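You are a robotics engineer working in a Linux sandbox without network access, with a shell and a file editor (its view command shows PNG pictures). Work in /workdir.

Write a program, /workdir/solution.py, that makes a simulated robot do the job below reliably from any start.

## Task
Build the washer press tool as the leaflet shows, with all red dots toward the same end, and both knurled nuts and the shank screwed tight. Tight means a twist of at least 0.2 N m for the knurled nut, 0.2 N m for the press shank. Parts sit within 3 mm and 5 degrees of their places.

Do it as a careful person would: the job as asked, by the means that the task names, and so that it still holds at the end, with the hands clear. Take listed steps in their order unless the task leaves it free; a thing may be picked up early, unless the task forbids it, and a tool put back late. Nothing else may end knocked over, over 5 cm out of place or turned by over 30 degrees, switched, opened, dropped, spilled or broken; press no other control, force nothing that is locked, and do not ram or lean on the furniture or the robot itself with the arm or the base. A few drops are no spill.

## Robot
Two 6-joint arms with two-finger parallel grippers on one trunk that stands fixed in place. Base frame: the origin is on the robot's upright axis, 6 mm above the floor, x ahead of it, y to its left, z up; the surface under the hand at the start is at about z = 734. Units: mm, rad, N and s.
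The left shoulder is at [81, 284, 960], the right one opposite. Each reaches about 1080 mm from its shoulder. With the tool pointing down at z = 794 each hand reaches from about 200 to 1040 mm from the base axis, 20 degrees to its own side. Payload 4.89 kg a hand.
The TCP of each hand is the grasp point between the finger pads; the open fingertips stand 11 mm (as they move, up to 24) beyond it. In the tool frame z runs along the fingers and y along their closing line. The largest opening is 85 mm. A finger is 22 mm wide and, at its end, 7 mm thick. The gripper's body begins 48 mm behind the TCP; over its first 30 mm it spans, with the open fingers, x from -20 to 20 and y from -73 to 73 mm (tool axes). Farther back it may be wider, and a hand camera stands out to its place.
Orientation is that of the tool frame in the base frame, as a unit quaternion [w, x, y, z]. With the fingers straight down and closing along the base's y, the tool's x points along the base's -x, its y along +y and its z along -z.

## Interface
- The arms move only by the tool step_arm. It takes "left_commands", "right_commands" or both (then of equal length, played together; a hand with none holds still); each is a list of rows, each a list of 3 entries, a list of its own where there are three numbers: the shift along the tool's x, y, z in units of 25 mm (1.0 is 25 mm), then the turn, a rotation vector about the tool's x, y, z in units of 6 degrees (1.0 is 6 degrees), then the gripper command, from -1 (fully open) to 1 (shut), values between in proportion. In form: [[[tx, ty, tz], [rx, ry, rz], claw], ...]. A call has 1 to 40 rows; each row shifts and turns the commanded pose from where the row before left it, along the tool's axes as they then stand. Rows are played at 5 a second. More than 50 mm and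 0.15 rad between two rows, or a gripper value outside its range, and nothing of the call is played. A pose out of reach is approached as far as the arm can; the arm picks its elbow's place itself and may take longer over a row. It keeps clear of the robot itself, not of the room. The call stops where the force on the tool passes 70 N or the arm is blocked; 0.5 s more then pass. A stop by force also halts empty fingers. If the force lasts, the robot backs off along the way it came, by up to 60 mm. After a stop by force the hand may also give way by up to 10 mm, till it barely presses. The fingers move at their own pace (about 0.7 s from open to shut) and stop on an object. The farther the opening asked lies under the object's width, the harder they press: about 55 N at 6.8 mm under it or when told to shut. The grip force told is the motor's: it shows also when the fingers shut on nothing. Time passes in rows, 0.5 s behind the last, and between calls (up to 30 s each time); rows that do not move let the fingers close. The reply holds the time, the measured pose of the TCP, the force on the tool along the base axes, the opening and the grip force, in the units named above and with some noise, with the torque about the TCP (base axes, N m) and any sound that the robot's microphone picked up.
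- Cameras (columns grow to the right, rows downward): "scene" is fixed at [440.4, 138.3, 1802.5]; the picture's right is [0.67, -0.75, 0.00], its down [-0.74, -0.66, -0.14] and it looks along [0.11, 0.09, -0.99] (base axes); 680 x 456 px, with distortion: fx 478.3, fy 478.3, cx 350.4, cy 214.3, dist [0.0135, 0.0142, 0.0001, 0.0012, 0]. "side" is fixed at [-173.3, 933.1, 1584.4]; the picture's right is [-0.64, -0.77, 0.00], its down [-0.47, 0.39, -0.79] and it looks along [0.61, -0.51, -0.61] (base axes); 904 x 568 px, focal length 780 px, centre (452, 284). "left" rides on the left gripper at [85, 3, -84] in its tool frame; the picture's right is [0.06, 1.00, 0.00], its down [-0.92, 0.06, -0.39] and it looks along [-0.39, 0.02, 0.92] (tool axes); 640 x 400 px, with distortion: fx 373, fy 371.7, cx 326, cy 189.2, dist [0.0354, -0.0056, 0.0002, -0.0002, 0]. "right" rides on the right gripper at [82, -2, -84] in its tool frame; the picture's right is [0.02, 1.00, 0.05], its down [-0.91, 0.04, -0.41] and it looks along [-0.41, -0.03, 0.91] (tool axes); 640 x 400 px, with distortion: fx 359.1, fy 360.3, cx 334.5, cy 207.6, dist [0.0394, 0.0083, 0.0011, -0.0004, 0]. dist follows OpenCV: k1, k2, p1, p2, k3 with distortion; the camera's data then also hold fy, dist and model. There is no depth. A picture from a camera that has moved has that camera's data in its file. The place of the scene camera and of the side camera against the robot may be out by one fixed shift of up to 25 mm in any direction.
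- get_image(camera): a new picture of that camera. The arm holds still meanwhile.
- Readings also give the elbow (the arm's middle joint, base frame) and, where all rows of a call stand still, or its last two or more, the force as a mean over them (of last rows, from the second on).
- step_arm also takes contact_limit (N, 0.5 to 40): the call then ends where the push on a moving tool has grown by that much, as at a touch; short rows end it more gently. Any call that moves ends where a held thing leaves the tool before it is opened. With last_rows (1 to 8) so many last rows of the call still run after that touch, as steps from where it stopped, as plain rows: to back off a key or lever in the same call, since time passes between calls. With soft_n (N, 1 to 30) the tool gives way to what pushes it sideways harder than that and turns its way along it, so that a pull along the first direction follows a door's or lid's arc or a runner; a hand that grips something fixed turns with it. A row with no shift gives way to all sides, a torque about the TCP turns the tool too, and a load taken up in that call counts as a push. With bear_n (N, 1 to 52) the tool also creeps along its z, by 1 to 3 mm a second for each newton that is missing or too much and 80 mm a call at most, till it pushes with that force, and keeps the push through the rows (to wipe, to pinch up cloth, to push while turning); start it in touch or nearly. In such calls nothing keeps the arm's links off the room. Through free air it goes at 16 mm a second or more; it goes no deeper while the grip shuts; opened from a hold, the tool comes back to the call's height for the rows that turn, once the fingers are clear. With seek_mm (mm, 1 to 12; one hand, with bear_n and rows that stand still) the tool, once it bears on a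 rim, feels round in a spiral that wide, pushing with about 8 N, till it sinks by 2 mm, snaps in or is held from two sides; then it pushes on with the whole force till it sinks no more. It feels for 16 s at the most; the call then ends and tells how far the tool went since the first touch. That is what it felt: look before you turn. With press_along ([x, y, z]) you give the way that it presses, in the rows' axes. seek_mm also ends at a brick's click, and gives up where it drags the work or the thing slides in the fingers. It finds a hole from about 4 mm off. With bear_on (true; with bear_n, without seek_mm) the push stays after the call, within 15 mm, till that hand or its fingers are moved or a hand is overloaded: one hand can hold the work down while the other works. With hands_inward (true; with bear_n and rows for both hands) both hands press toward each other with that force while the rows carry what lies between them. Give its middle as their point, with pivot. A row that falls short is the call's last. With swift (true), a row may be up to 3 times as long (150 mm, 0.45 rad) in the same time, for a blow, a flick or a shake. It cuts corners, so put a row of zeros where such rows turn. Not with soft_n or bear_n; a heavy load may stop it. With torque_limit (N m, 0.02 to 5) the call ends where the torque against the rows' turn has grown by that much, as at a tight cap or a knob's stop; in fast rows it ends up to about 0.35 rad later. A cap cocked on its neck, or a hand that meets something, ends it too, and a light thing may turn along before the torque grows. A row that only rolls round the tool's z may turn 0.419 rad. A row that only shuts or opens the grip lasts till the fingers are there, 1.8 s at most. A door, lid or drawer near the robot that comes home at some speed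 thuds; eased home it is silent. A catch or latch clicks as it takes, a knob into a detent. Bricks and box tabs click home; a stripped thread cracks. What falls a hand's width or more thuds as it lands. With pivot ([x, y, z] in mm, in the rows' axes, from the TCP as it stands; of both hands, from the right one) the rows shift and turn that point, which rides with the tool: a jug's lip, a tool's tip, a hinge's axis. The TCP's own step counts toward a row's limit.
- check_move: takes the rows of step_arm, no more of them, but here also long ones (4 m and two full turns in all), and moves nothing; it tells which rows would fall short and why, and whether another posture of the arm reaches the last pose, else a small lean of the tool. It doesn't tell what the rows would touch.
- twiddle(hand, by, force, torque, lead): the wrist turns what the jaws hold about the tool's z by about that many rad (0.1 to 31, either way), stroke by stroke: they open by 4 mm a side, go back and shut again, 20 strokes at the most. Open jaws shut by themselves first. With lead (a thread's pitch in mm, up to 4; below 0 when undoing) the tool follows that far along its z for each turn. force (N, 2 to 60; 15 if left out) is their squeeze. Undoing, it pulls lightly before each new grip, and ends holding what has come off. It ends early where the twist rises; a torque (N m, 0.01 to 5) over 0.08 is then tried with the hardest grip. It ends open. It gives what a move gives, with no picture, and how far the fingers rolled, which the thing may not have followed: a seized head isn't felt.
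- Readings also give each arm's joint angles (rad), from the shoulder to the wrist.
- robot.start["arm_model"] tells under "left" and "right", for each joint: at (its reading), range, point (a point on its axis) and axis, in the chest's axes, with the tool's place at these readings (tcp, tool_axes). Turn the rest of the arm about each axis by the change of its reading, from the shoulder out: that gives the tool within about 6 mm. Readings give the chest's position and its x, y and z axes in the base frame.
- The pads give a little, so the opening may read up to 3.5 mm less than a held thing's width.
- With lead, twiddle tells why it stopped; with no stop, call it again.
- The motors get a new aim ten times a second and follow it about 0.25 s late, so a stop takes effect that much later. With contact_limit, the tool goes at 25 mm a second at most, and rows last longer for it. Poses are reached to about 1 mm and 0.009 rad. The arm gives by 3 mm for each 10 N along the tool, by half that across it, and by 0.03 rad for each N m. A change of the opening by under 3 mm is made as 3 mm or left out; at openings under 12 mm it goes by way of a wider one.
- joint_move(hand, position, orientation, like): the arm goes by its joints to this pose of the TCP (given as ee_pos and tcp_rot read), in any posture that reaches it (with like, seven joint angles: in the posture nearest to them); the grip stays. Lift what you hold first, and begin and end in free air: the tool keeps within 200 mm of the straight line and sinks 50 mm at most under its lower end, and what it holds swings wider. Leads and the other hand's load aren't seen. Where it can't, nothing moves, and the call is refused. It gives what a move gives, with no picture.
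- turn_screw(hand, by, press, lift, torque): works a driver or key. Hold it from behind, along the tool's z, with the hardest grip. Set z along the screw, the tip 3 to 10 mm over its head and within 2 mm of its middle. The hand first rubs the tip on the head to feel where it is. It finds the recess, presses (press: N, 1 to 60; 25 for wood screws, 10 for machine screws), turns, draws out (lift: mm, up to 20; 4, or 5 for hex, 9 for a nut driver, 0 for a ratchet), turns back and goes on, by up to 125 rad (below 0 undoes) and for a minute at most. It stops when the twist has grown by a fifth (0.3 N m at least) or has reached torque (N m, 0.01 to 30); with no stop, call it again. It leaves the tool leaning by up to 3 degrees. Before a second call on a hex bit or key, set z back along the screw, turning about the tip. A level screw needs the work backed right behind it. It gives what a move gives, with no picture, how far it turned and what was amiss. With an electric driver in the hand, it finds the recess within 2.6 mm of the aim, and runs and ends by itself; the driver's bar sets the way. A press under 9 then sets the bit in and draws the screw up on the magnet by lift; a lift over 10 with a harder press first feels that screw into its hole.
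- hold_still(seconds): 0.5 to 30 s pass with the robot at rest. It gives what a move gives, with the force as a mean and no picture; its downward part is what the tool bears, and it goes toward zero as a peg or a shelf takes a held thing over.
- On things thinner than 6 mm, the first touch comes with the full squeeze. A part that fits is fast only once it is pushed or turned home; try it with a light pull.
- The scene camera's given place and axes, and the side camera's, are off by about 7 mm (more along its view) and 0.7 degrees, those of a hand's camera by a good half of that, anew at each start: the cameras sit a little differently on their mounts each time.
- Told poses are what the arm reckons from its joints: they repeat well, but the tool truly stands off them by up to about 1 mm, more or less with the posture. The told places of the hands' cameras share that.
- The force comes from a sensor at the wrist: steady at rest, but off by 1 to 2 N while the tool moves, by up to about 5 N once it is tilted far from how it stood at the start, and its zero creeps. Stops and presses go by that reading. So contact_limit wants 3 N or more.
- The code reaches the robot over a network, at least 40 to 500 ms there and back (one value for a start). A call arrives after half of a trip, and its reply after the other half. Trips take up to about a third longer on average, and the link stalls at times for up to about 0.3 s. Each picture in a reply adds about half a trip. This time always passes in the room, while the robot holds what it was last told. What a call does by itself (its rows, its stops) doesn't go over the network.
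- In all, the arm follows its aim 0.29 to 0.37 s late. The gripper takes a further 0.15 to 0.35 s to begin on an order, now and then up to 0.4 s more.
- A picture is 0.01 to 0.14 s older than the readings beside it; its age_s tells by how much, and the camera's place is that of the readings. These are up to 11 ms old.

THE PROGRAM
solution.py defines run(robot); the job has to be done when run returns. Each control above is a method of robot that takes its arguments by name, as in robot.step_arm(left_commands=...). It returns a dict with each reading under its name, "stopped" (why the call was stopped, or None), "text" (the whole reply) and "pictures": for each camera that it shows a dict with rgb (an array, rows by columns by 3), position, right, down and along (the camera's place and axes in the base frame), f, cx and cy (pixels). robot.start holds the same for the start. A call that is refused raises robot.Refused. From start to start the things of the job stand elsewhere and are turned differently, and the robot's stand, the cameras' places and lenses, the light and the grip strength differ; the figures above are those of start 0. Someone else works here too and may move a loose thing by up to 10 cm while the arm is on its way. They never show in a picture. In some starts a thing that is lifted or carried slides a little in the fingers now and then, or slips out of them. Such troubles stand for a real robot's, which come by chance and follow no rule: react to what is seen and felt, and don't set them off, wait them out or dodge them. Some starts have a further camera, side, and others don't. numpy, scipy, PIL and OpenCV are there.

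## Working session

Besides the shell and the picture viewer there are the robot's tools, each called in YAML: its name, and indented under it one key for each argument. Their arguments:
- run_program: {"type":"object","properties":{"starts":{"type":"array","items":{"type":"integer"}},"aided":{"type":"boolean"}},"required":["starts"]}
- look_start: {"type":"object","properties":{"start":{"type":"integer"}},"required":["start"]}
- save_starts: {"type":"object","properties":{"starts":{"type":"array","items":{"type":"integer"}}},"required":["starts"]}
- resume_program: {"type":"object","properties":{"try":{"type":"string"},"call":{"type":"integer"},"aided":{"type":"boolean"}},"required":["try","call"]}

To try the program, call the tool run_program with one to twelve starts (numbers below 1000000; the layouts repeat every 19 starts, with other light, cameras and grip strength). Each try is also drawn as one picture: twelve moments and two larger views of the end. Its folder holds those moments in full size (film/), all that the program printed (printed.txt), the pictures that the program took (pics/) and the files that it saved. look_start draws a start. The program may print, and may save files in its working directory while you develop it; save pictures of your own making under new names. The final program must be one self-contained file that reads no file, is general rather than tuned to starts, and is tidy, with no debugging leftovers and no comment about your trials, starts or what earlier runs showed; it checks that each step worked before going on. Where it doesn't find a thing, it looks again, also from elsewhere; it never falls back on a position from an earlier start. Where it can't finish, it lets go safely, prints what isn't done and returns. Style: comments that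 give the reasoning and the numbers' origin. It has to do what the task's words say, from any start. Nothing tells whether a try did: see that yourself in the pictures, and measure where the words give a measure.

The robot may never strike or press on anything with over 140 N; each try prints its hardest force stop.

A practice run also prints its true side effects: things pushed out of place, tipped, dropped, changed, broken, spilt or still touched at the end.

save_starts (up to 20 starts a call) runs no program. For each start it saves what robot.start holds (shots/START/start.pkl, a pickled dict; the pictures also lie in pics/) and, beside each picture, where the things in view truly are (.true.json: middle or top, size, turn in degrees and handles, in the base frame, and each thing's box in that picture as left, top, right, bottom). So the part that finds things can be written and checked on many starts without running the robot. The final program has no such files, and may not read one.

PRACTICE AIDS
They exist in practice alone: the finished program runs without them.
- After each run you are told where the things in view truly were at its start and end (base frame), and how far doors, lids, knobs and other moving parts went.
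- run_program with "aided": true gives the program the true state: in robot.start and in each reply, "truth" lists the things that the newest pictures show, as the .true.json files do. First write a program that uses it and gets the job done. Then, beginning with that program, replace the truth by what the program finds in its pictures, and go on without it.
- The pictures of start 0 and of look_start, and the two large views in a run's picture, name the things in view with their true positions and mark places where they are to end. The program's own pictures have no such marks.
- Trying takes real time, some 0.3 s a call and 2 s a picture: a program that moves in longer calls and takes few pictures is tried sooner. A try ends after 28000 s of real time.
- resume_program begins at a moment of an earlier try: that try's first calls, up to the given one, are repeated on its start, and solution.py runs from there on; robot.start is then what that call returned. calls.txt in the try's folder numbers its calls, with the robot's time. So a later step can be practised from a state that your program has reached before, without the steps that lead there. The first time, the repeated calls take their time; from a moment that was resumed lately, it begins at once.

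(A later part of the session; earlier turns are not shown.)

```bash
cd /workdir; for s in 21 22 26 27 28 29 32 33 35 36 37; do echo "== $s"; grep -h "caught" runs/015_start$s/log.txt | head -5 | cut -c1-80 | tr '\n' ';'; echo; done; sed -n '/saved 17/,$p' runs/015_start28/log.txt | cut -c1-260 | head -60
```

```text
== 21
337 628 caught True [-1.8 -1.8 -2.7];366 810 caught True [-1.5 -1.  -1.7];628 1438 caught False [ -0.9  -0.2 -10. ];638 1458 caught False [-0.6 -0.8 -0.7];644 1472 caught False [-0.1 -0.2 -0.5];
== 22
333 568 caught True [-2.  -0.4 -1.8];436 931 caught True [ 0.5  0.1 -0.6];723 1600 caught False [ -0.2   0.4 -10. ];733 1619 caught False [ 1.3 -0.6  0.2];742 1638 caught False [-0.7 -0.3  0. ];
== 26
332 619 caught True [-1.  -0.7 -3.1];379 842 caught True [-0.8  0.  -2.6];694 1577 caught False [ -0.3   0.6 -10.3];705 1599 caught False [ -0.1   0.2 -10. ];716 1620 caught False [ 0.2  0.6 -0.8];
== 27
913 1933 caught True [-2.7  0.8 -4.1];988 2228 caught False [-0.6 -0.5 -0.6];997 2246 caught False [-2.5 -1.1 -9.7];1436 3304 caught False [ -0.4   0.2 -10.3];1445 3322 caught False [-0.8 -0.4 -4.5];
== 28
342 643 caught True [0.2 0.1 0. ];371 824 caught True [-1.9 -0.1 -3. ];644 1486 caught False [-0.7 -0.3 -7.9];
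== 29
410 759 caught True [-0.3  0.4  0.8];439 929 caught True [-2.5 -1.3 -2.9];768 1661 caught False [  0.4   0.5 -10.1];777 1680 caught False [ 0.6  0.2 -0.1];785 1697 caught False [ 0.  -0.3 -0.5];
== 32
469 895 caught True [-1.   0.7 -2.1];
== 33
337 616 caught True [ 0.5  0.9 -1. ];365 801 caught True [ 0.1 -0.1  0.3];619 1426 caught False [-0.3 -1.2 -9.4];629 1445 caught False [-0.4 -0.4 -9.5];640 1466 caught False [ 0.   0.3 -9.1];
== 35
341 669 caught True [-2.1 -0.6 -2. ];392 913 caught True [-0.2  0.4 -0.9];663 1612 caught False [ -1.5  -1.1 -11.1];675 1635 caught True [-1.4 -0.6 -2.1];
== 36
380 779 caught True [-1.7 -0.8 -2.4];447 1046 caught False [ 2.6  3.4 -7.7];
== 37
336 645 caught True [-2.1 -0.3 -3.1];367 857 caught True [-1.6  0.7 -2.4];623 1527 caught False [-0.8 -0.5 -8.2];635 1549 caught False [-0.5  0.5 -1.7];643 1567 caught False [0.1 0.1 0.5];
585 1360 saved 17 cpu 67.41 wall min 38.49
589 1370 measure shank [ 0.58 -0.37 -1.05] [0.69 0.33 0.69 0.33 0.34 0.23 0.25 0.53 0.48]
589 1370 take shank right cost 0.26 at [ 837.69 -364.94  760.04] tilt 91.54 lean 0.0
592 1374 last look [ 0.19 -0.04 -0.03] 0.62
594 1379 gripped -0.38 [-0.2 -0.1  0.2]
595 1379 load [-21.7   -0.27  13.92] [-1.   -0.59  0.01] 0.47
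598 1386 load now [-0.    0.1   0.05] 0.08 0.48
601 1392 set down shank [ 528.26 -270.78  760.32] [-0.47 -0.5   1.33]
609 1414 measure shank [ 0.17  0.48 -0.21] [0.63 0.25 0.29 0.35 0.22 0.25 0.23 0.47 0.47]
609 1414 take shank left cost 8.9 at [ 528.43 -270.3   760.11] tilt 92.2 lean 37.5
612 1420 last look [ 0.62 -1.78 -0.14] 0.47
614 1425 gripped -0.68 [0.8 0.3 0.4]
615 1425 load [-15.01  -0.09  31.  ] [-1.32  0.22  1.06] 0.4
618 1434 load now [-0.64  0.58  0.47] 0.23 0.47
621 1440 set down shank [ 543.96 -144.77  767.23] [ 0.2   0.5  -1.08]
629 1459 measure shank [-0.89 -0.01  0.89] [0.58 0.49]
629 1459 take shank right cost 0.02 at [ 543.07 -144.78  768.12] tilt 0.0 lean 0.0
634 1466 last look [ 0.31 -0.22  0.06] 0.51
636 1471 gripped -0.38 [-0.2  0.1  0.1]
637 1471 load [-0.47 -0.18 39.24] [-0.67  0.26  0.01] 0.43
640 1476 load now [0.01 0.07 0.29] 0.16 0.47
640 1476 bolster [-0.14 -0.09  0.13] -0.01 0.77
641 1478 above [ 0.05 -0.08 11.54] entry 7.55 [ 0.2  0.3 -1.1]
644 1486 caught False [-0.7 -0.3 -7.9]
648 1494 load now [0.02 0.03 0.42] 0.19 0.46
648 1494 bolster [ 0.62 -0.27  4.93] 0.04 0.68
664 1524 bolster [ 0.35 -0.8  -0.18] -0.21 0.71
668 1538 load now [0.   0.26 0.44] 0.0 0.48
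668 1538 bolster [-0.46  1.    0.21] 0.26 0.61
670 1541 MISHAP the right hand did not arrive: None
671 1544   # step_arm {} | stops so far: 1, the hardest at 70 N stopped in row 10 (right hand): the force on the tool passed its limit at 70 N (the readings are from after the stop); the commanded pose is now the measured one
671 1544 MISHAP the right hand did not arrive: stopped in row 10 (right hand): the force on the tool passed its limit at 70 N (the readings are from after the stop); the commanded pose is now the measured one
673 1548 load now [0.   0.12 0.74] -0.07 0.37
676 1554 set down shank [684.16 -70.22 767.92] [ 0.36  0.02 -0.38]
683 1567 measure shank [2.11 1.15 0.32] [0.61 0.51]
683 1567 take shank right cost 0.01 at [686.27 -69.07 768.25] tilt 0.0 lean 0.0
686 1571 last look [ 0.61 -0.12  0.16] 0.51
688 1575 gripped -0.08 [-0.3 -0.1  0.2]
689 1575 load [-0.47  0.16 39.5 ] [-0.65  0.14 -0.  ] 0.44
692 1581 load now [ 0.02 -0.3  -0.33] 0.22 0.46
692 1581 bolster [ 0.18 -0.    0.1 ] 0.03 0.57
694 1584 MISHAP the right hand did not arrive: None
697 1588 load now [ 0.   -0.14 -0.13] 0.07 0.43
700 1594 set down shank [ 548.72 -234.89  767.84] [ 0.02  0.42 -0.45]
707 1608 measure shank [-0.45 -0.44  0.02] [0.56 0.47]
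707 1608 take shank right cost 0.01 at [ 548.28 -235.33  767.87] tilt 0.0 lean 0.0
710 1612 last look [-0.11  0.03  0.06] 0.47
712 1617 gripped -0.08 [-0.4 -0.1  0.4]
713 1617 load [-0.41 -0.24 38.68] [-0.62 -0.43  0.  ] 0.46
716 1622 load now [ 0.01  0.3  -0.37] 0.16 0.49
716 1622 bolster [-0.13 -0.04 -0.29] -0.02 0.57
718 1625 MISHAP the right hand did not arrive: None
721 1629 load now [0.   0.4  0.43] 0.07 0.48
724 1635 set down shank [ 648.46 -100.83  768.26] [-0.21 -0.5  -0.03]
731 1648 measure shank [-0.33  0.02 -0.2 ] [0.61 0.52]
731 1648 take shank right cost 0.02 at [ 648.14 -100.81  768.06] tilt 0.0 lean 0.0
734 1652 last look [ 0.13 -0.26  0.07] 0.5
736 1656 gripped -0.08 [-0.6 -0.4  0.4]
737 1656 load [-0.23  0.16 38.89] [-0.27  0.13  0.  ] 0.46
740 1662 load now [ 0.01 -0.08 -0.08] 0.14 0.45
```

```bash
cd /workdir && sed -n '/saved 7 /,/saved 10 /p' runs/015_start36/log.txt | cut -c1-330
```

```text
339 687 saved 7 cpu 54.26 wall min 11.48
344 706 measure nut [-0.08  0.11  0.31] [0.67 0.47]
344 706 take nut right cost 5.24 at [1022.37 -121.55  752.49] tilt 0.0 lean 30.0
349 714 last look [ 0.76 -0.11 -0.12] 0.55
351 719 gripped -0.6 [ 0.2 -1.3 -0.2]
352 719 load [ 9.66 -0.36 28.68] [-0.49 -0.78  0.28] 0.54
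355 727 load now [0.06 0.23 0.04] 0.15 0.57
358 734 set down nut [692.28 109.94 752.41] [0.29 0.56 0.41]
365 749 measure nut [-0.49 -0.28  0.86] [0.65 0.47]
365 749 take nut right cost 0.32 at [691.78 109.66 753.27] tilt 0.0 lean 0.0
370 756 last look [-0.42 -0.51  0.31] 0.66
372 762 gripped -0.6 [0.4 0.2 0.4]
373 762 load [-0.12  0.05 27.19] [ 0.15 -0.18 -0.  ] 0.5
376 769 load now [-0.   -0.1   0.07] -0.0 0.52
376 769 bolster [ 0.05 -0.49  0.23] 0.09 0.74
377 771 above [ 0.03  0.29 12.91] entry 8.25 [ 0.7  0.9 -0.5]
380 779 caught True [-1.7 -0.8 -2.4]
382 843   # twiddle {'hand': 'right', 'by': 31, 'lead': 1.25, 'torque': 0.35} | fingers rolled: 16.232 strokes: 6
382 843 twiddled [-0.2   0.04  4.11] [-0.62  0.12] 32.6 6.91
384 906   # twiddle {'hand': 'right', 'by': 31, 'lead': 1.25, 'torque': 0.35} | fingers rolled: 11.676 strokes: 6 stopped: the twist at the wrist rose to the torque asked for
384 906 twiddled [-0.28 -0.96  0.81] [-0.33 -0.2 ] 32.6 3.68
391 922 bolster [ 7.06 -1.33 -0.12] -10.15 0.51
391 922 measure nut [-0.08  0.17  0.58] [0.59 0.59 0.59 0.36]
391 922 SEATED nut [-0.08  0.17  0.58] [ 0.   -0.   -0.04] 0.59
391 922 saved 8 cpu 58.13 wall min 22.83
395 937 measure pillar [0.08 0.28 0.14] [0.54]
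395 937 take pillar right cost 6.89 at [ 910.72 -280.35  813.67] tilt 0.0 lean 30.0
398 943 last look [ 0.26 -0.54 -0.01] 0.47
400 948 gripped -0.51 [-0.3 -0.4 -1.3]
401 948 load [ 45.44  -0.78 105.13] [-2.45  0.05  1.41] 0.43
404 957 load now [ 0.41  0.41 -0.39] 0.71 0.54
407 964 set down pillar [996.83  -5.73 801.24] [ 0.03 -0.01 -0.51]
414 979 measure nut [-0.23  0.08  0.9 ] [0.69 0.47]
414 979 take nut right cost 3.71 at [ 951.36 -228.37  752.88] tilt 0.0 lean 7.5
417 984 last look [0.25 0.42 0.19] 0.58
419 989 gripped -0.3 [0.6 0.4 0. ]
420 989 load [-6.17 -0.06 27.41] [0.62 0.44 0.08] 0.52
423 999 load now [ 0.02  0.27 -0.15] -0.05 0.56
426 1005 set down nut [ 742.02 -100.63  753.19] [0.04 0.05 1.19]
433 1019 measure nut [0.26 0.32 0.25] [0.63 0.47]
433 1019 take nut right cost 1.07 at [ 742.29 -100.3   753.44] tilt 0.0 lean 0.0
436 1023 last look [-0.35 -0.35  0.22] 0.67
438 1029 gripped -0.3 [ 0.2  0.9 -0.2]
439 1029 load [-0.49 -0.2  27.23] [ 0.2  -0.27  0.  ] 0.52
442 1035 load now [0.01 0.03 0.4 ] 0.04 0.54
442 1035 bolster [ 0.66 -0.09 -0.1 ] -0.63 0.78
444 1038 above [ 0.37 -0.02 12.11] entry 8.25 [ 0.7  1.4 -0.9]
447 1046 caught False [ 2.6  3.4 -7.7]
452 1121   # twiddle {'hand': 'right', 'by': 31, 'lead': 1.25, 'torque': 0.35} | fingers rolled: 17.453 strokes: 7
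452 1121 twiddled [1.53 0.38 4.71] [-0.04  0.18] 32.6 7.71
454 1204   # twiddle {'hand': 'right', 'by': 31, 'lead': 1.25, 'torque': 0.35} | fingers rolled: 12.566 strokes: 8
454 1204 twiddled [ 6.1  -3.47  2.71] [0.48 0.4 ] 32.6 4.24
456 1230   # twiddle {'hand': 'right', 'by': 31, 'lead': 1.25, 'torque': 0.35} | fingers rolled: 1.239 strokes: 3 stopped: the twist at the wrist rose to the torque asked for
456 1230 twiddled [ 1.68 -5.76  2.11] [ 0.41 -0.11] 32.6 1.74
463 1243 bolster [3.24 1.28 0.25] -2.11 0.11
475 1264 bolster [-0.32 70.91 -0.16] 20.65 0.76
479 1276 measure nut [-0.55 -0.48  1.5 ] [0.61 0.61 0.61 0.33]
479 1276 SEATED nut [-0.55 -0.48  1.5 ] [ 0.   -0.   -0.01] 0.61
479 1276 saved 9 cpu 72.58 wall min 33.7
483 1286 measure pillar [ 0.11  0.19 -0.48] [0.54]
483 1286 take pillar right cost 1.11 at [ 903.33 -316.19  813.3 ] tilt 0.0 lean 7.5
488 1292 last look [ 0.06 -0.2   0.06] 0.49
490 1298 gripped -0.21 [ 0.2 -0.1 -0.4]
491 1298 load [ 12.09  -0.49 112.03] [-0.53  0.12  0.07] 0.51
494 1304 load now [ 0.07 -0.51 -0.28] 0.15 0.57
494 1304 bolster [ 0.07 -0.2   0.48] -0.0 0.7
497 1309 above [ 0.03  0.86 22.47] entry 18.57 [ 0.1  0.1 -2.7]
499 1315 end [ 0.63  0.29 -1.44] [ 0.5 -2.9  1.1]
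506 1328 bolster [-0.07  0.21 -0.32] 0.01 0.7
506 1328 measure pillar [-0.06 -0.07 -0.38] [0.52 0.52 0.35 0.36 0.34 0.34 0.41]
506 1328 SEATED pillar [-0.06 -0.07 -0.38] [ 0.   -0.    0.02] 0.52
506 1328 saved 10 cpu 74.56 wall min 34.59
```

```bash
cd /workdir && for d in runs/013_start* runs/015_start*; do echo "== $d"; awk '/# twiddle/{match($0,/fingers rolled.*/); printf "%s | ", substr($0,RSTART+16,60); f=1} / bolster \[/{if(f){print "   ->", $0; f=0}}' $d/log.txt | sed 's/stopped: the twist at the wrist rose to th/TQ/; s/strokes: /s/g' | cut -c1-200; done 2>/dev/null; cat src/20_parts.py
```

```text
== runs/013_start0
== runs/013_start1
18.326 s7 | 15.708 s6 | 3.159 s5 TQe |    -> 379 890 bolster [0.59 0.22 0.5 ] 0.4 0.8
18.326 s7 | 15.708 s6 | 5.76 s4 TQe  |    -> 408 1104 bolster [-0.79 -0.13 -0.18] 0.5 0.78
== runs/013_start11
18.326 s7 | 14.765 s7 TQ |    -> 361 810 bolster [ 0.64 -0.38  0.26] 0.4 0.8
18.326 s7 | 14.765 s7 TQ |    -> 390 996 bolster [ 0.26 -0.05  0.  ] -0.05 0.79
18.5 s7 | 3.979 s4 TQe |    -> 651 1612 bolster [0.13 0.21 0.07] 0.06 0.76
== runs/013_start12
18.326 s7 | 15.708 s6 | 8.098 s5 stopped: it turns too hard, or the strokes  |    -> 367 917 bolster [-0.21 -0.3   0.15] -0.1 0.8
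18.326 s7 | 15.708 s6 | 6.737 s5 TQe | -12.008 s6 |    -> 405 1225 bolster [-1.3   0.43 -0.1 ] 0.74 0.7
== runs/013_start17
== runs/013_start3
18.326 s7 | 15.708 s6 | 6.615 s5 TQe |    -> 391 944 bolster [-0.26 -0.28 -0.27] -0.16 0.7
== runs/013_start4
== runs/013_start5
18.326 s7 | 14.713 s7 TQ |    -> 406 1036 bolster [0.19 0.04 0.05] -0.13 0.77
18.326 s7 | 14.713 s7 TQ |    -> 466 1314 bolster [ 0.32  0.19 -0.18] -0.36 0.76
18.326 s7 | 5.376 s4 TQe |    -> 736 2033 bolster [-0.05  0.08 -0.09] -0.08 0.8
== runs/013_start6
18.326 s7 | 15.708 s6 | 4.625 s5 TQe |    -> 367 817 bolster [-0.86  1.49  0.64] -1.06 0.16
18.326 s7 | 15.708 s6 | 3.979 s4 TQe |    -> 435 1095 bolster [-2.37  1.74  0.13] -4.55 0.81
18.326 s7 | 5.323 s4 TQe |    -> 900 2098 bolster [-0.98 -0.09  0.22] -7.59 0.67
== runs/013_start8
== runs/015_start21
16.057 s6 | 13.387 s7 TQ |    -> 349 777 bolster [-0.75 -0.26  0.23] 0.43 0.78
16.232 s6 | 12.933 s7 TQ |    -> 376 956 bolster [-3.15  0.63 -0.  ] -3.34 0.78
16.232 s6 | 8.011 s5 TQe | 
== runs/015_start22
16.057 s6 | 15.708 s6 | 6.667 s5 TQe |    -> 345 755 bolster [ 0.04 -0.12 -0.07] -0.22 0.79
16.232 s6 | 15.708 s6 | 5.411 s4 TQe |    -> 448 1110 bolster [-0.25 -0.05  0.16] 0.04 0.81
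16.232 s6 | 
== runs/015_start26
16.232 s6 | 11.502 s7 TQ |    -> 343 762 bolster [-3.6   0.85  3.75] -0.22 0.14
16.232 s6 | 11.362 s6 TQ |    -> 389 973 bolster [-1.09  1.82 -0.35] -0.17 0.15
== runs/015_start27
16.057 s6 | 15.882 s6 | 3.351 s4 TQe |    -> 926 2110 bolster [ 1.78 -1.07 -0.07] -4.59 0.78
17.628 s7 | 15.708 s6 | 3.526 s4 TQe |    -> 1013 2432 bolster [-1.62  1.42  0.19] -4.06 0.78
== runs/015_start28
16.232 s6 | 12.968 s7 TQ |    -> 352 787 bolster [-0.42 -0.21 -0.09] -0.48 0.72
16.232 s6 | 12.968 s8 TQ |    -> 382 978 bolster [-1.85  2.02  0.15] -7.11 0.79
== runs/015_start29
16.232 s6 | 11.572 s6 TQ |    -> 420 897 bolster [-0.71 -0.64  0.16] -0.13 0.68
16.232 s6 | 11.572 s6 TQ |    -> 450 1066 bolster [-0.    0.11  0.12] 0.03 0.78
== runs/015_start32
16.057 s6 | 15.708 s6 | 3.944 s4 TQe |    -> 481 1076 bolster [-0.14 -0.49  0.15] 0.13 0.75
== runs/015_start33
16.232 s6 | 12.933 s7 TQ |    -> 347 763 bolster [-0.34 -0.39 -0.17] -0.01 0.8
16.057 s6 | 13.369 s7 TQ |    -> 375 947 bolster [-0.03  0.04 -0.18] -0.4 0.77
== runs/015_start34
16.232 s6 | 15.708 s6 | 0.663 s2 TQe |    -> 382 906 bolster [-0.21 -0.03 -0.06] -0.05 0.79
== runs/015_start35
16.232 s6 | 15.708 s6 | 1.833 s3 TQe |    -> 353 835 bolster [-0.14  0.07  0.11] -0.78 0.79
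16.057 s6 | 15.708 s6 | 1.833 s3 TQe |    -> 404 1080 bolster [ 0.47  0.3  -0.02] -0.27 0.75
16.057 s6 | 10.734 s6 TQ |    -> 685 1774 bolster [-0.87 -0.54  0.04] -8.59 0.6
== runs/015_start36
16.232 s6 | 11.676 s6 TQ |    -> 391 922 bolster [ 7.06 -1.33 -0.12] -10.15 0.51
17.453 s7 | 12.566 s8 | 1.239 s3 TQe |    -> 463 1243 bolster [3.24 1.28 0.25] -2.11 0.11
== runs/015_start37
16.232 s6 | 15.708 s6 | 1.361 s3 TQe |    -> 349 816 bolster [ 0.7   0.23 -0.02] -0.47 0.77
16.057 s6 | 15.708 s6 | 1.361 s3 TQe |    -> 379 1029 bolster [ 0.1  -0.4  -0.06] -1.63 0.82
# ---------------------------------------------------------------------------
# The kit, in its nominal sizes as measured in close-up pictures. All of it scales
# by one factor, which the bolster gives. A part's origin is the middle of its
# underside as it is built in, and its x points to the end with the red dot.
# ---------------------------------------------------------------------------

def plate(length, width, height, holes, dot=None, studs=()):
    return Shape([(0, 0, 0, height, length, width)], [(x, y, height, top, d) for x, y, top, d in studs],
                 [(x, y, height, d) for x, y, d in holes], dot and (*dot[:2], height, dot[2]))


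def spindle(*sections, bore=None, blind=False):
    """A round part from (length, diameter) sections, the lowest first."""
    tops = np.cumsum([length for length, _ in sections])
    mouths = [] if bore is None else [0] if blind else [0, tops[-1]]
    return Shape([], [(0, 0, top - length, top, d) for top, (length, d) in zip(tops, sections)],
                 [(0, 0, z, bore) for z in mouths])


STUDS, DOWELS, PILLARS = [(33, -20), (-33, 20)], [(33, 20), (-33, -20)], [(64, 0), (-64, 0)]
CORNERS = [(x, y, 8.5) for x, y in STUDS + DOWELS]
KIT = {  # kind: (how many, shape)
    "bolster": (1, plate(190, 110, 22, [(*p, 8.2) for p in DOWELS] + [(*p, 16.3) for p in PILLARS],
                         (82, -42, 10), [(*p, 60, 8) for p in STUDS])),
    "die plate": (1, plate(88, 54, 14, CORNERS + [(18, 0, 24.4), (-18, 0, 14.4)], (38, 0, 6))),
    "stripper plate": (1, plate(88, 54, 10, CORNERS + [(18, 0, 16.6), (-18, 0, 8.6)], (38, 0, 6))),
    "punch plate": (1, plate(164, 50, 18, [(*p, 16.3) for p in PILLARS] + [(18, 0, 16.2), (-18, 0, 8.2)],
                             (46, -16, 6), [(0, 0, 42, 10)])),
    "backing plate": (1, plate(72, 40, 16, [(0, 0, 10.8)], (28, 0, 6))),
    "strip guide": (2, plate(88, 14, 8, [(33, 0, 8.8), (-33, 0, 8.8)])),
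    "dowel": (2, spindle((46, 8))),
    "pillar": (2, spindle((110, 16))),
    "small ring": (1, spindle((14, 14), bore=8.4)),
    "large ring": (1, spindle((14, 24), bore=16.5)),
    "spring": (2, spindle((60, 30), bore=17)),
    "small punch": (1, spindle((55, 8), (7, 13))),
    "large punch": (1, spindle((55, 16), (7, 21))),
    "nut": (2, spindle((3.5, 19), (10, 22), bore=8.8)),
    "shank": (1, spindle((22, 25), (6, 20), (16, 25), bore=10.4, blind=True)),
    # Wooden sockets on the board of pins: not parts, but in the fingers' way and much like parts.
    "dowel socket": (2, spindle((14, 20), bore=9.2)),
    "pillar socket": (2, spindle((24.5, 28), bore=17.3)),
    "small socket": (1, spindle((21.6, 20), bore=9.2)),
    "large socket": (1, spindle((21.6, 28), bore=17.3)),
}
PARTS = [kind for kind in KIT if kind != "bolster" and "socket" not in kind]
BOARD, RAIL = 12, 8  # thickness of the two boards, and of the rails that the thin plates lie on
```

```bash
cd /workdir && cat src/45_world.py src/60_plan.py
```

```text
Pull = namedtuple("Pull", "stud way end blockers")


class World(Finder):
    """What is known of the bench and of everything on it, as the work goes on."""

    def __init__(self, bench, bolster, leaflet):
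        super().__init__(bench, bolster, leaflet)
        self.built = {}  # seat: the thing that sits there
        self.lost = []  # where things were last seen that have not been looked for yet
        self.spots = self.room = None  # spots of bare mat, and how far the mat is bare around each

    def start_over(self, views):
        """Forget all that is loose, and find it in pictures of the whole bench."""
        eyes = np.array([view.eye for view in views])
        low, high = eyes.min(0) - 100, eyes.max(0) + (250, 100, 0)
        self.things = [self.bolster, *self.built.values(), *self.of_kind("leaflet"),
                       *find_boards(views, self.bench, low, high, BOARD * self.scale)]
        self.find(list(KIT), views, low, high)
        grid = level_grid(low, high, 5.0, self.level)
        bare = cv2.medianBlur(np.uint8(census(views, grid, is_mat) > 0.5), 3)
        room = 5 * cv2.distanceTransform(np.pad(bare, 1), cv2.DIST_L2, 5)[1:-1, 1:-1]
        self.spots, self.room = grid[room > 15], room[room > 15]

    def loose(self, kind=None):
        return [t for t in self.things if t.kind in ([kind] if kind else PARTS) and t not in self.built.values()]

    def on_bolster(self, thing):
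        return self.bolster.distance(np.r_[thing.centre[:2], self.level + 10]) < 0

    def home(self, seat):
        return self.bolster.T @ pose(self.scale * np.array([seat.x, seat.y, seat.z]))

    def top_near(self, points, distance):
        """The height of the tallest thing, the leaflet apart, within this distance of any of the points."""
        outlines = np.vstack([t.outline for t in self.things if t.kind != "leaflet"])
        near = np.any([norm((outlines - point)[:, :2], axis=1) < distance for point in points], axis=0)
        return outlines[near, 2].max(initial=self.level)

    @staticmethod
    def measure(guesses, views, others, sigma=LOOSE):
        """The best fit from any of these guesses, and its match. The first wins unless another is clearly better.

        A tilt that moves no edge by 1.8 mm is within the cameras' error, and is taken for none.
        """
        found = []
        for guess in guesses:
            seen = fit(guess, views, others, CLOSE, sigma)
            tilt = swing(seen.axis, np.copysign(1, seen.axis[2]) * Z)
            if norm(tilt) * seen.shape.radius < 1.8:
                seen = fit(seen.at(turned(seen.T, tilt, seen.centre)), views, others, CLOSE[1:], UPRIGHT)
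            found.append((seen, match(seen, views, others)))
        best = max(found, key=lambda f: f[1])
        note("measure", guess.kind, found[0][0].centre - guesses[0].centre, np.array([f[1] for f in found[:9]]))
        return best if best[1] > found[0][1] + 0.04 else found[0]

    def update(self, thing, views):
        """Measure a loose thing again, also which way up it is. Returns whether it is still there.

        A pin's flanks fit anywhere along its length, so the ends of a lying one are sought from several starts.
        """
        poses = [thing.T] + [thing.T @ thing.shape.flip] * (thing.shape.round and not thing.shape.reversible)
        slides = [0] + [4, -4, 8, -8, 12, -12] * bool(thing.shape.round and abs(thing.axis[2]) < 0.8)
        guesses = [thing.at(shifted(T, slide * thing.axis)) for T in poses for slide in slides]
        seen, quality = self.measure(guesses, views, self.besides(thing))
        if quality < POOR_MATCH:
            self.forget(thing)
            return False
        thing.T = seen.T @ thing.shape.flip if thing.shape.reversible and seen.axis[2] < 0 else seen.T
        return True

    def forget(self, thing):
        self.things.remove(thing)
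        self.lost.append(thing.centre)

    def move_bolster(self, T):
        change = T @ inv(self.bolster.T)
        for thing in [self.bolster, *self.built.values()]:
            thing.T = change @ thing.T

    def track_bolster(self, views, guess=None):
        """Follow the bolster, which slides easily, with all that is on it. Returns whether the views show it."""
        before = self.bolster.T
        self.move_bolster(before if guess is None else guess)
        others = self.besides(self.bolster)
        fits = [fit(self.bolster, views, others, reaches + CLOSE, UPRIGHT) for reaches in ((), (20, 14, 10))]
        quality, seen = max(((match(t, views, others), t) for t in fits), key=lambda f: f[0])
        note("bolster", (seen.T - before)[:3, 3], np.degrees(rotvec(seen.T @ inv(before))[2]), quality)
        there = quality > 0.42 and abs(seen.T[2, 3] - self.level) < 4
        self.move_bolster(seen.T if there else before)
        return there

    def moved_bolster(self, views):
        """The bolster's likeliest pose after a move of up to 12 cm and a quarter turn."""
        sheets = [Sheet(view, self.level) for view in views]
        spots = level_grid((-120, -120), (121, 121), 2.5, 0).reshape(-1, 3)
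        turns = [self.bolster.at(turned(self.bolster.T, a * Z, self.bolster.centre)) for a in np.arange(-0.8, 0.8, 0.03)]
        return max((best_shift(thing, spots, sheets) for thing in turns), key=lambda f: f[0])[1].T

    def pulls(self):
        """The ways to drag the bolster by a stud, roughly toward the robot, and the parts in each way."""
        size, height = self.bolster.shape.size, self.shapes["dowel"].size[2]
        near = [(t, t.outline) for t in self.besides(self.bolster) if t not in self.built.values()]
        for (x, y), angle in product(self.scale * np.array(STUDS), np.arange(-1.2, 1.3, 0.2)):
            stud = Thing("dowel", self.shapes["dowel"], self.bolster.T @ pose((x, y, size[2] - height)))
            T, step = self.bolster.T, rot(angle * Z) @ (-5, 0, 0)
            for n in range(1, 30):
                # Pulled off its middle it trails round; its friction acts about 90 mm from the middle.
                lever = T[:3, :3] @ (x, y, 0)
                T = shifted(turned(T, np.cross(lever, step) / (lever @ lever + 90 ** 2), T[:3, 3] + lever), step)
                met = [t for t, outline in near if self.bolster.at(T).distance(outline).min() < 4]
                if any(t.kind not in PARTS for t in met):
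                    break
                yield Pull(stud, n * step, T, met)

    def roomy_spots(self, thing, arms):
        """Three spots of bare mat that both arms reach, with room for a thing and the fingers round it."""
        room = np.min([self.room] + [t.distance(self.spots + 5 * Z) for t in self.things], axis=0)
        reach = np.max([norm((self.spots - arm.base)[:, :2], axis=1) for arm in arms], axis=0)
        score = (np.minimum(room, thing.shape.radius + 50) - 0.4 * np.maximum(reach - 820, 0)
                 - 0.02 * norm(self.spots - thing.centre, axis=1) - 1000 * (room < thing.shape.radius + 5))
        for _ in range(3):
            spot = self.spots[score.argmax()]
            score[norm(self.spots - spot, axis=1) < 40] -= 50
            yield spot

    def rests_aside(self, thing, arms):
        """Lists of poses in which a thing can be let go on free bench, the most useful list first.

        Best is upright; a ring or nut also falls upright from a tilt. What can't be turned that far in one go
        is left a quarter turn from upright and pointing another way. At worst it is only brought into the open.
        A leaning finger may reach lower than the thing, which must then drop by a small gap.
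        """
        shape, axes, tilt = thing.shape, thing.T[:3, :3], np.arccos(np.clip(thing.axis[2], -1, 1))
        hinges = [unit(np.cross(thing.axis, Z))] if abs(thing.axis[2]) < 0.99 else around(thing)

        def tilted(angle):
            return [rot((tilt - angle) * hinge) @ axes for hinge in hinges]

        ways = [([np.eye(3)], 0)]  # the thing's axes, and the gap under it
        if shape.size[2] <= shape.size[0] and tilt > 0.6:
            ways += [(tilted(0.45), 0), (tilted(0.45), 5)] if shape.round else [([np.eye(3)], 6), ([np.eye(3)], 14)]
        if tilt > 1:
            quarters = tilted(np.pi / 2) if shape.round else [rot(s * np.pi / 2 * Y) for s in (1, -1)]
            ways += [(quarters, gap) for gap in (0, 6, 14)[:1 + 2 * shape.round]]
        spots = list(self.roomy_spots(thing, arms))
        for choices, gap in ways + [([axes], 0), ([axes], 6)]:
            posed = [thing.at(pose(axes=rot(spin * Z) @ a)) for a in choices for spin in np.radians(np.arange(0, 360, 15))]
            posed = [t for t in posed if t.axis[:2] @ thing.axis[:2] < 0.2]
            feet = [(*t.centre[:2], t.outline[:, 2].min() - gap) for t in posed]
            yield [shifted(t.T, spot - foot) for spot in spots for t, foot in zip(posed, feet)]

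# ---------------------------------------------------------------------------
# Choosing grasps
# ---------------------------------------------------------------------------

class Terrain:
    """The height of everything over the bench, mm by mm. What is above it can come and go straight up."""

    MARGINS = (1, 2, 4, 8)

    def __init__(self, things, level):
        self.low, self.level = np.array([100, -1000]), level
        height = np.full((1200, 2000), level, np.float32)
        for thing in things:
            outline = thing.outline
            grid = level_grid(np.floor(outline.min(0)) - 5, outline.max(0) + 5, 1, level).reshape(-1, 3)
            share = thing.shape.entry(local(thing.T, grid.mean(0) + 1e6 * Z), local(thing.T, grid), 0)
            np.maximum.at(height, self.cells(grid), level + 1e6 * (1 - share))
        self.height = height
        self.widened = [cv2.dilate(height, cv2.getStructuringElement(cv2.MORPH_ELLIPSE, (2 * m + 1,) * 2))
                        for m in self.MARGINS]

    def cells(self, points):
        return tuple(np.clip(np.round(points[..., :2] - self.low).astype(int), 0, (1199, 1999)).T)

    def tightness(self, points):
        """A cost for the least sideways room around these points; infinite where they would touch."""
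        cells = self.cells(points)
        for height, cost in zip(self.widened[::-1], (0, 0.3, 1.2, 3)):
            if (points[:, 2] - height[cells]).min() > 1:
                return cost
        return np.inf


# Where the pads take a round part: the middle of that stretch above its underside, and half its length.
# Pins are taken high, so that the fingers stay above the studs; rings must enter their holes halfway.
HANDLES = {"dowel": (36, 10), "pillar": (97, 13), "small ring": (11, 3), "large ring": (11, 3), "spring": (49, 11),
           "small punch": (58.5, 6), "large punch": (58.5, 6), "nut": (8.5, 5.5), "shank": (30, 14)}

Grasp = namedtuple("Grasp", "cost width tools")  # tools: poses that differ only by the part's own symmetry
Plan = namedtuple("Plan", "cost arm tool width goal")


def pinch(point, closing, up, width, lean, below, aside):
    """The tool pose whose pads cover a point, leaning about the closing line, with their lowest corner below it."""
    ahead = np.cross(closing, -up)
    axes = rot(lean * closing) @ np.c_[ahead, closing, -up]
    side, slope = (1 if axes[:, 0] @ up <= 0 else -1), max(np.tan(abs(lean)), 1e-6)
    middle = (min(below / slope, 22 / np.cos(lean) - below * slope) - below * slope) / 2
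    corner = point - below * up + (side * middle + aside) * ahead
    return pose(corner - axes @ (11 * side, 0, tip_reach(width)), axes)


def grasps(thing, scale):
    """All grasps worth trying, the plainest first."""
    shape, axes = thing.shape, thing.T[:3, :3].T
    z = thing.axis
    handles = []  # cost, point, width, how far the pads may reach below the point, closing lines, up
    if not shape.round:
        half, v = shape.halves[0], np.abs(axes[:, 2]).argmax()
        up = np.sign(axes[v, 2]) * np.eye(3)[v]
        point = shape.mids[0] + up * max(0, half[v] - 15)
        handles += [(4 * (k == 0), point, 2 * half[k], min(half[v] - 1.7, 6), [s * axes[k]], up @ axes)
                    for k, s in product(range(3), (1, -1)) if k != v and 2 * half[k] < 77]
        handles += [(5, (a, b, top - 10), d, 8, around(thing), z) for a, b, _, top, d in shape.rods if z[2] > 0.5]
    elif z[2] > 0.99:
        height, below = scale * np.array(HANDLES[thing.kind])
        handles.append((0, height * Z, shape.size[0], below, around(thing), z))
    else:
        length = shape.size[2]
        width = shape.rods[0, 4] if "punch" in thing.kind else shape.size[0]
        if z[2] < -0.99:
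            handles.append((0, min(length / 2, 18) * Z, width, min(length / 2 - 1.7, 8), around(thing), -z))
        else:
            deepest = min(10, width / 2 - 1.2)
            handles += [(cost, share * length * Z, width, deepest, [s * unit(np.cross(z, Z))], Z)
                        for (cost, share), s in product([(0, 0.5), (1, 0.7), (1, 0.3)], (1, -1))]
            if abs(z[2]) < 0.2 and 30 < length < 77:
                handles += [(2, length / 2 * Z, length, deepest, [s * z], unit(Z - z * z[2])) for s in (1, -1)]
    found, asides = [], [0, 3, -3, 6, -6] + [10, -10, 14, -14] * (not shape.round)
    for cost, point, width, deepest, lines, up in handles:
        for lean, depth, aside in product(np.radians(np.arange(-60, 61, 7.5)), (1, 0.6, 0.35), asides):
            # Off their middle the pads must still cover a pin, which they don't when they lean far.
            covered = aside == 0 or abs(np.tan(lean)) < depth * deepest / 16 and (abs(aside) < 7 or len(lines) == 1)
            if covered and (depth > 0.5 or depth * deepest > 2.5):
                tool = partial(pinch, apply(thing.T, point), up=up, width=width, lean=lean, below=depth * deepest, aside=aside)
                found.append(Grasp(cost + 3 * abs(lean) + 4 * lean ** 2 + 4 * (1 - depth) + abs(aside) / 3, width,
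                                   partial(map, tool, lines)))
    return sorted(found, key=lambda grasp: grasp.cost)


def opening_for(width):
    """3 mm of play on each side; under 12 mm the jaws would first open wider by themselves."""
    return max(width + 6, 13)


class Planner:
    """Chooses the arm and the hand's pose: within reach, clear of all else, and as upright as can be."""

    def __init__(self, arms, terrain, scale, tried):
        self.arms, self.terrain, self.scale, self.tried = arms, terrain, scale, tried

    def easiest(self, arm, tools, points, rise, bound=np.inf):
        """Cost and index of the best tool pose under a bound; the hand must also reach this rise above it."""
        costs = []
        for n, T in enumerate(tools):
            if T[2, 2] < -0.48 and (strain := max(arm.strain(T), arm.strain(shifted(T, rise * Z)))) < 0.93:
                repeats = sum(norm((T - old)[:3, 3]) < 20 and norm((T - old)[:3, :3]) < 0.5 for old in self.tried)
                costs.append((strain + 0.15 * abs(arm.wrist(T)[2]) + 8 * (1 + T[2, 2]) + 1.5 * repeats, n))
        best = np.inf, None
        for cost, n in sorted(costs):
            if cost < bound and (cost := cost + self.terrain.tightness(arm.body(tools[n], points))) < bound:
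                best, bound = (cost, n), cost
        return best

    def transfer(self, thing, goals, rise, square=False):
        """The cheapest way to take the thing to one of the goal poses, coming down on it from this rise.

        With square, the tool's z must run along the part's own axis, as for screwing it on.
        """
        goals = np.array(goals)
        if thing.shape.reversible and thing.axis[2] < 0.8:
            goals = np.vstack([goals, goals @ thing.shape.flip])
        best = Plan(np.inf, None, None, None, None)
        for grasp, arm in product(grasps(thing, self.scale), self.arms):
            if grasp.cost >= best.cost:
                break
            tools, points = list(grasp.tools()), hand_points(round(grasp.width), round(opening_for(grasp.width) + 1))
            hold = inv(tools[0]) @ thing.T
            if square and (norm(hold[:2, 3]) > 0.1 or hold[2, 2] > -0.9999):
                continue
            if thing.distance(apply(tools[0], points[points[:, 2] < -47])).min() < 2:
                continue
            taking, n = self.easiest(arm, tools, points, 35, best.cost - grasp.cost)
            if n is not None:
                ends = goals @ inv(thing.T) @ tools[n]
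                level = np.abs(ends[:, 2, 1]) < abs(tools[n][2, 1]) + 0.1  # no finger much lower than the other
                leaving, m = self.easiest(arm, ends[level], points, rise, best.cost - grasp.cost - taking)
                if m is not None:
                    best = Plan(grasp.cost + taking + leaving, arm, tools[n], grasp.width, goals[level][m])
        return best if best.arm else None

    def leave(self, arm, goals):
        """The best of these poses for the thing that the arm holds."""
        points = hand_points(round(arm.width), round(opening_for(arm.width) + 1))
        n = self.easiest(arm, np.array(goals) @ inv(arm.load.T), points, 30)[1]
        return None if n is None else goals[n]

    def touch(self, point, opening, rise):
        """An arm and a pose with its fingertips on a point: upright if possible, and with the nearer hand."""
        for lean, arm in product((0, 0.15, 0.3), sorted(self.arms, key=lambda arm: norm(arm.T[:3, 3] - point))):
            tools = [pinch(point, rot(yaw * Z) @ Y, Z, opening, s * lean, 0.1, 0)
                     for yaw, s in product(np.radians(np.arange(0, 360, 10)), (1, -1))]
            n = self.easiest(arm, [shifted(T, 2 * Z) for T in tools], hand_points(opening, opening), rise)[1]
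            if n is not None:
                return arm, tools[n]
        return None, None
```

```bash
cd /workdir && cat dev/util.py | sed -n '/^class Run/,$p'; sed -n '/saved 8 /,$p' runs/015_start34/log.txt | cut -c1-200 | head -90; ls runs/015_start34 runs/015_start34/film | head -40
```

```text
class Run:
    """offline access to a try: r=Run('009_start2'); r.view(n), r.things(n), r.held(n)"""
    def __init__(s,name,state='end'):
        s.d=glob.glob(f'/workdir/runs/{name}')[0]; s.job=pickle.load(open(f'{s.d}/state_{state}.pkl','rb'))[0]; s.W=s.job.world
        s.log={v[0]:v for v in pickle.load(open(s.d+'/views.pkl','rb'))}; s.off=0
        have=sorted(glob.glob(s.d+'/pics/*t.png'),key=lambda f:int(os.path.basename(f).split('_')[0])); s.file=dict(zip(sorted(s.log)[::-1],have[::-1]))
    def view(s,n):
        _,side,T,w,*_=s.log[n]; f=s.file[n][:-4]; p=json.load(open(f+'.json')); p['rgb']=cv2.imread(f+'.png')[...,::-1]
        return View(p,s.job.arms[side=='right'].camera,[Thing('hand',hand_shape(round(w)),T)])
    def things(s,n): return [Thing(k,s.W.shapes[k],T) for k,T in s.log[n][5]]
    def held(s,n): h=s.log[n][4]; return h and Thing(h[0],s.W.shapes[h[0]],h[1])
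    def show(s,ns,sc=1,cols=3,dots=True):
        ims=[]
        for n in ns:
            n=min(s.log,key=lambda m:abs(m-n)); im=overlay(s.view(n),([s.held(n)] if s.held(n) else [])+s.things(n),sc,dots=dots)[::-1,::-1].copy(); cv2.putText(im,str(n),(5,20),0,.6,(0,0,255),2); ims.append(im)
        sheet(ims,min(cols,len(ims)))
382 906 saved 8 cpu 51.45 wall min 27.54
386 916 measure nut [-0.16 -0.15  0.09] [0.7  0.49]
386 916 take nut right cost 5.08 at [ 782.7  -348.52  741.6 ] tilt 0.0 lean 15.0
389 921 last look [0.26 0.17 0.15] 0.6
391 926 gripped -0.08 [-0.1  0.8  1. ]
392 926 load [-3.22 -0.29 31.47] [-0.26 -0.56  0.07] 0.59
394 934   # step_arm {} | heard: thud stopped in row 19 (right hand): the held thing left the tool; the commanded pose is now the measured one
394 934 MISHAP the right hand did not arrive: stopped in row 19 (right hand): the held thing left the tool; the commanded pose is now the measured one
407 955 bolster [0.1  0.11 0.03] -0.01 0.82
407 955 measure spring [-0.04 -0.56  0.88] [0.18]
407 955 measure pillar [ 0.44 -0.66 -0.95] [0.66]
407 955 found spring [ 772.53 -220.06  763.35] [-0. -0.  1.] 0.84
407 955 found nut [ 816.12 -272.47  741.71] [-0. -0.  1.] 0.54
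407 955 searched near [ 643.99 -180.81  880.31] missing []
411 963 measure nut [-2.2  -0.67  3.05] [0.49 0.49]
415 972 measure nut [ 0.64 -0.43 -1.16] [0.46 0.52]
419 980 measure spring [-0.06 -0.13 -0.19] [0.79]
419 980 take spring right cost 0.05 at [ 772.48 -220.19  763.16] tilt 0.0 lean 0.0
422 984 last look [-0.06 -0.05 -0.03] 0.69
424 989 gripped 0.02 [0.1 1.3 1.4]
425 989 load [-0.51 -0.39 60.01] [-0.18  0.27 -0.  ] 0.61
428 996 load now [-0.05 -0.29  0.06] -0.19 0.64
431 1002 set down spring [572.84 -54.3  763.26] [-1.21  0.54 -0.67]
438 1021 measure nut [-0.38 -0.25  1.66] [0.52 0.49]
442 1028 measure pillar [-0.3   0.08  0.88] [0.56]
442 1028 take pillar right cost 0.0 at [ 748.66 -279.08  798.97] tilt 0.0 lean 0.0
447 1036 last look [ 0.43 -0.06  0.02] 0.49
449 1041 gripped -0.2 [0.3 0.8 1.3]
450 1041 load [  0.2    0.17 105.17] [-0.34 -0.06  0.  ] 0.4
453 1048 load now [-0.13 -0.07  0.34] -0.2 0.53
456 1054 set down pillar [578.97  45.17 787.47] [-0.32 -0.18 -0.52]
463 1071 measure nut [0.06 0.13 0.02] [0.5  0.52]
463 1071 take nut right cost 7.5 at [ 814.66 -273.23  747.15] tilt 163.56 lean 22.5
468 1079 last look [-0.35  0.55 -0.  ] 0.39
470 1084 gripped -7.48 [-0.5  1.6  1.5]
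470 1084 MISHAP the fingers closed to 14 mm, which is not the nut's width
475 1098 measure nut [0.31 0.37 0.17] [0.05 0.06]
475 1098 MISHAP the nut is no longer where it was
487 1118 measure pillar [ 0.02  0.01 -0.34] [0.62]
487 1118 searched near [ 814.66 -273.23  747.15] missing ['nut']
495 1138 close look [ 760.16 -296.23  746.6 ] ['nut']
503 1158 close look [ 764.66 -350.23  735.05] ['nut']
511 1179 close look [ 652.16 -440.23  746.6 ] ['nut']
519 1202 close look [ 872.66 -287.23  735.05] ['nut']
527 1224 close look [ 935.66 -129.73  735.05] ['nut']
535 1246 close look [ 904.16 -206.23  735.05] ['nut']
584 1311 bolster [-0.13 -0.1   0.37] -0.03 0.82
584 1311 found nut [786.67  49.55 741.83] [-0. -0.  1.] 0.48
584 1311 sweep: missing []
589 1347 measure nut [-0.42 -0.42  2.56] [0.45 0.46]
589 1347 take nut right cost 0.64 at [786.25  49.13 744.39] tilt 0.0 lean 0.0
594 1354 last look [-0.06  0.28  0.01] 0.4
596 1358 gripped -7.48 [0.6 1.  1.8]
596 1358 MISHAP the fingers closed to 14 mm, which is not the nut's width
601 1375 measure nut [-1.49 -0.33 -2.02] [0.1  0.11]
601 1375 MISHAP the nut is no longer where it was
613 1397 bolster [0.12 0.11 0.16] -0.1 0.78
613 1397 searched near [786.25  49.13 744.39] missing ['nut']
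621 1421 close look [700.25 174.63 746.6 ] ['nut']
629 1442 close look [691.25 224.13 746.6 ] ['nut']
637 1466 close look [650.75 165.63 746.6 ] ['nut']
645 1488 close look [740.75 206.13 746.6 ] ['nut']
655 1514 close look [583.25 -32.37 735.05] ['nut']
664 1539 close look [997.25  21.63 735.05] ['nut']
714 1609 bolster [-0.18 -0.08 -0.09] 0.1 0.8
714 1609 sweep: missing ['nut']
722 1655 close look [687.88 222.73 746.6 ] ['nut']
730 1679 close look [651.88 168.73 746.6 ] ['nut']
738 1700 close look [723.88 317.23 746.6 ] ['nut']
746 1720 close look [953.38 515.23 735.05] ['nut']
754 1740 close look [737.38 195.73 746.6 ] ['nut']
762 1763 close look [633.88 218.23 746.6 ] ['nut']
762 1763 MISHAP no nut is in sight
762 1763 MISHAP no nut is in sight
762 1763 MISHAP no nut is in sight
762 1763 MISHAP no nut is in sight
762 1763 MISHAP no nut is in sight
762 1763 GAVE UP no nut is in sight
763 1770 saved end cpu 185.32 wall min 38.56
runs/015_start34:
calls.txt
film
film.png
log.txt
pics
printed.txt
solution.py
state_0.pkl
state_1.pkl
state_2.pkl
state_3.pkl
state_4.pkl
state_5.pkl
state_6.pkl
state_7.pkl
state_8.pkl
state_end.pkl
state_s.pkl
views.pkl

runs/015_start34/film:
00_0s.png
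01_48s.png
02_88s.png
03_178s.png
04_254s.png
05_399s.png
06_557s.png
07_869s.png
08_1021s.png
09_1261s.png
10_1485s.png
11_1770s.png
```

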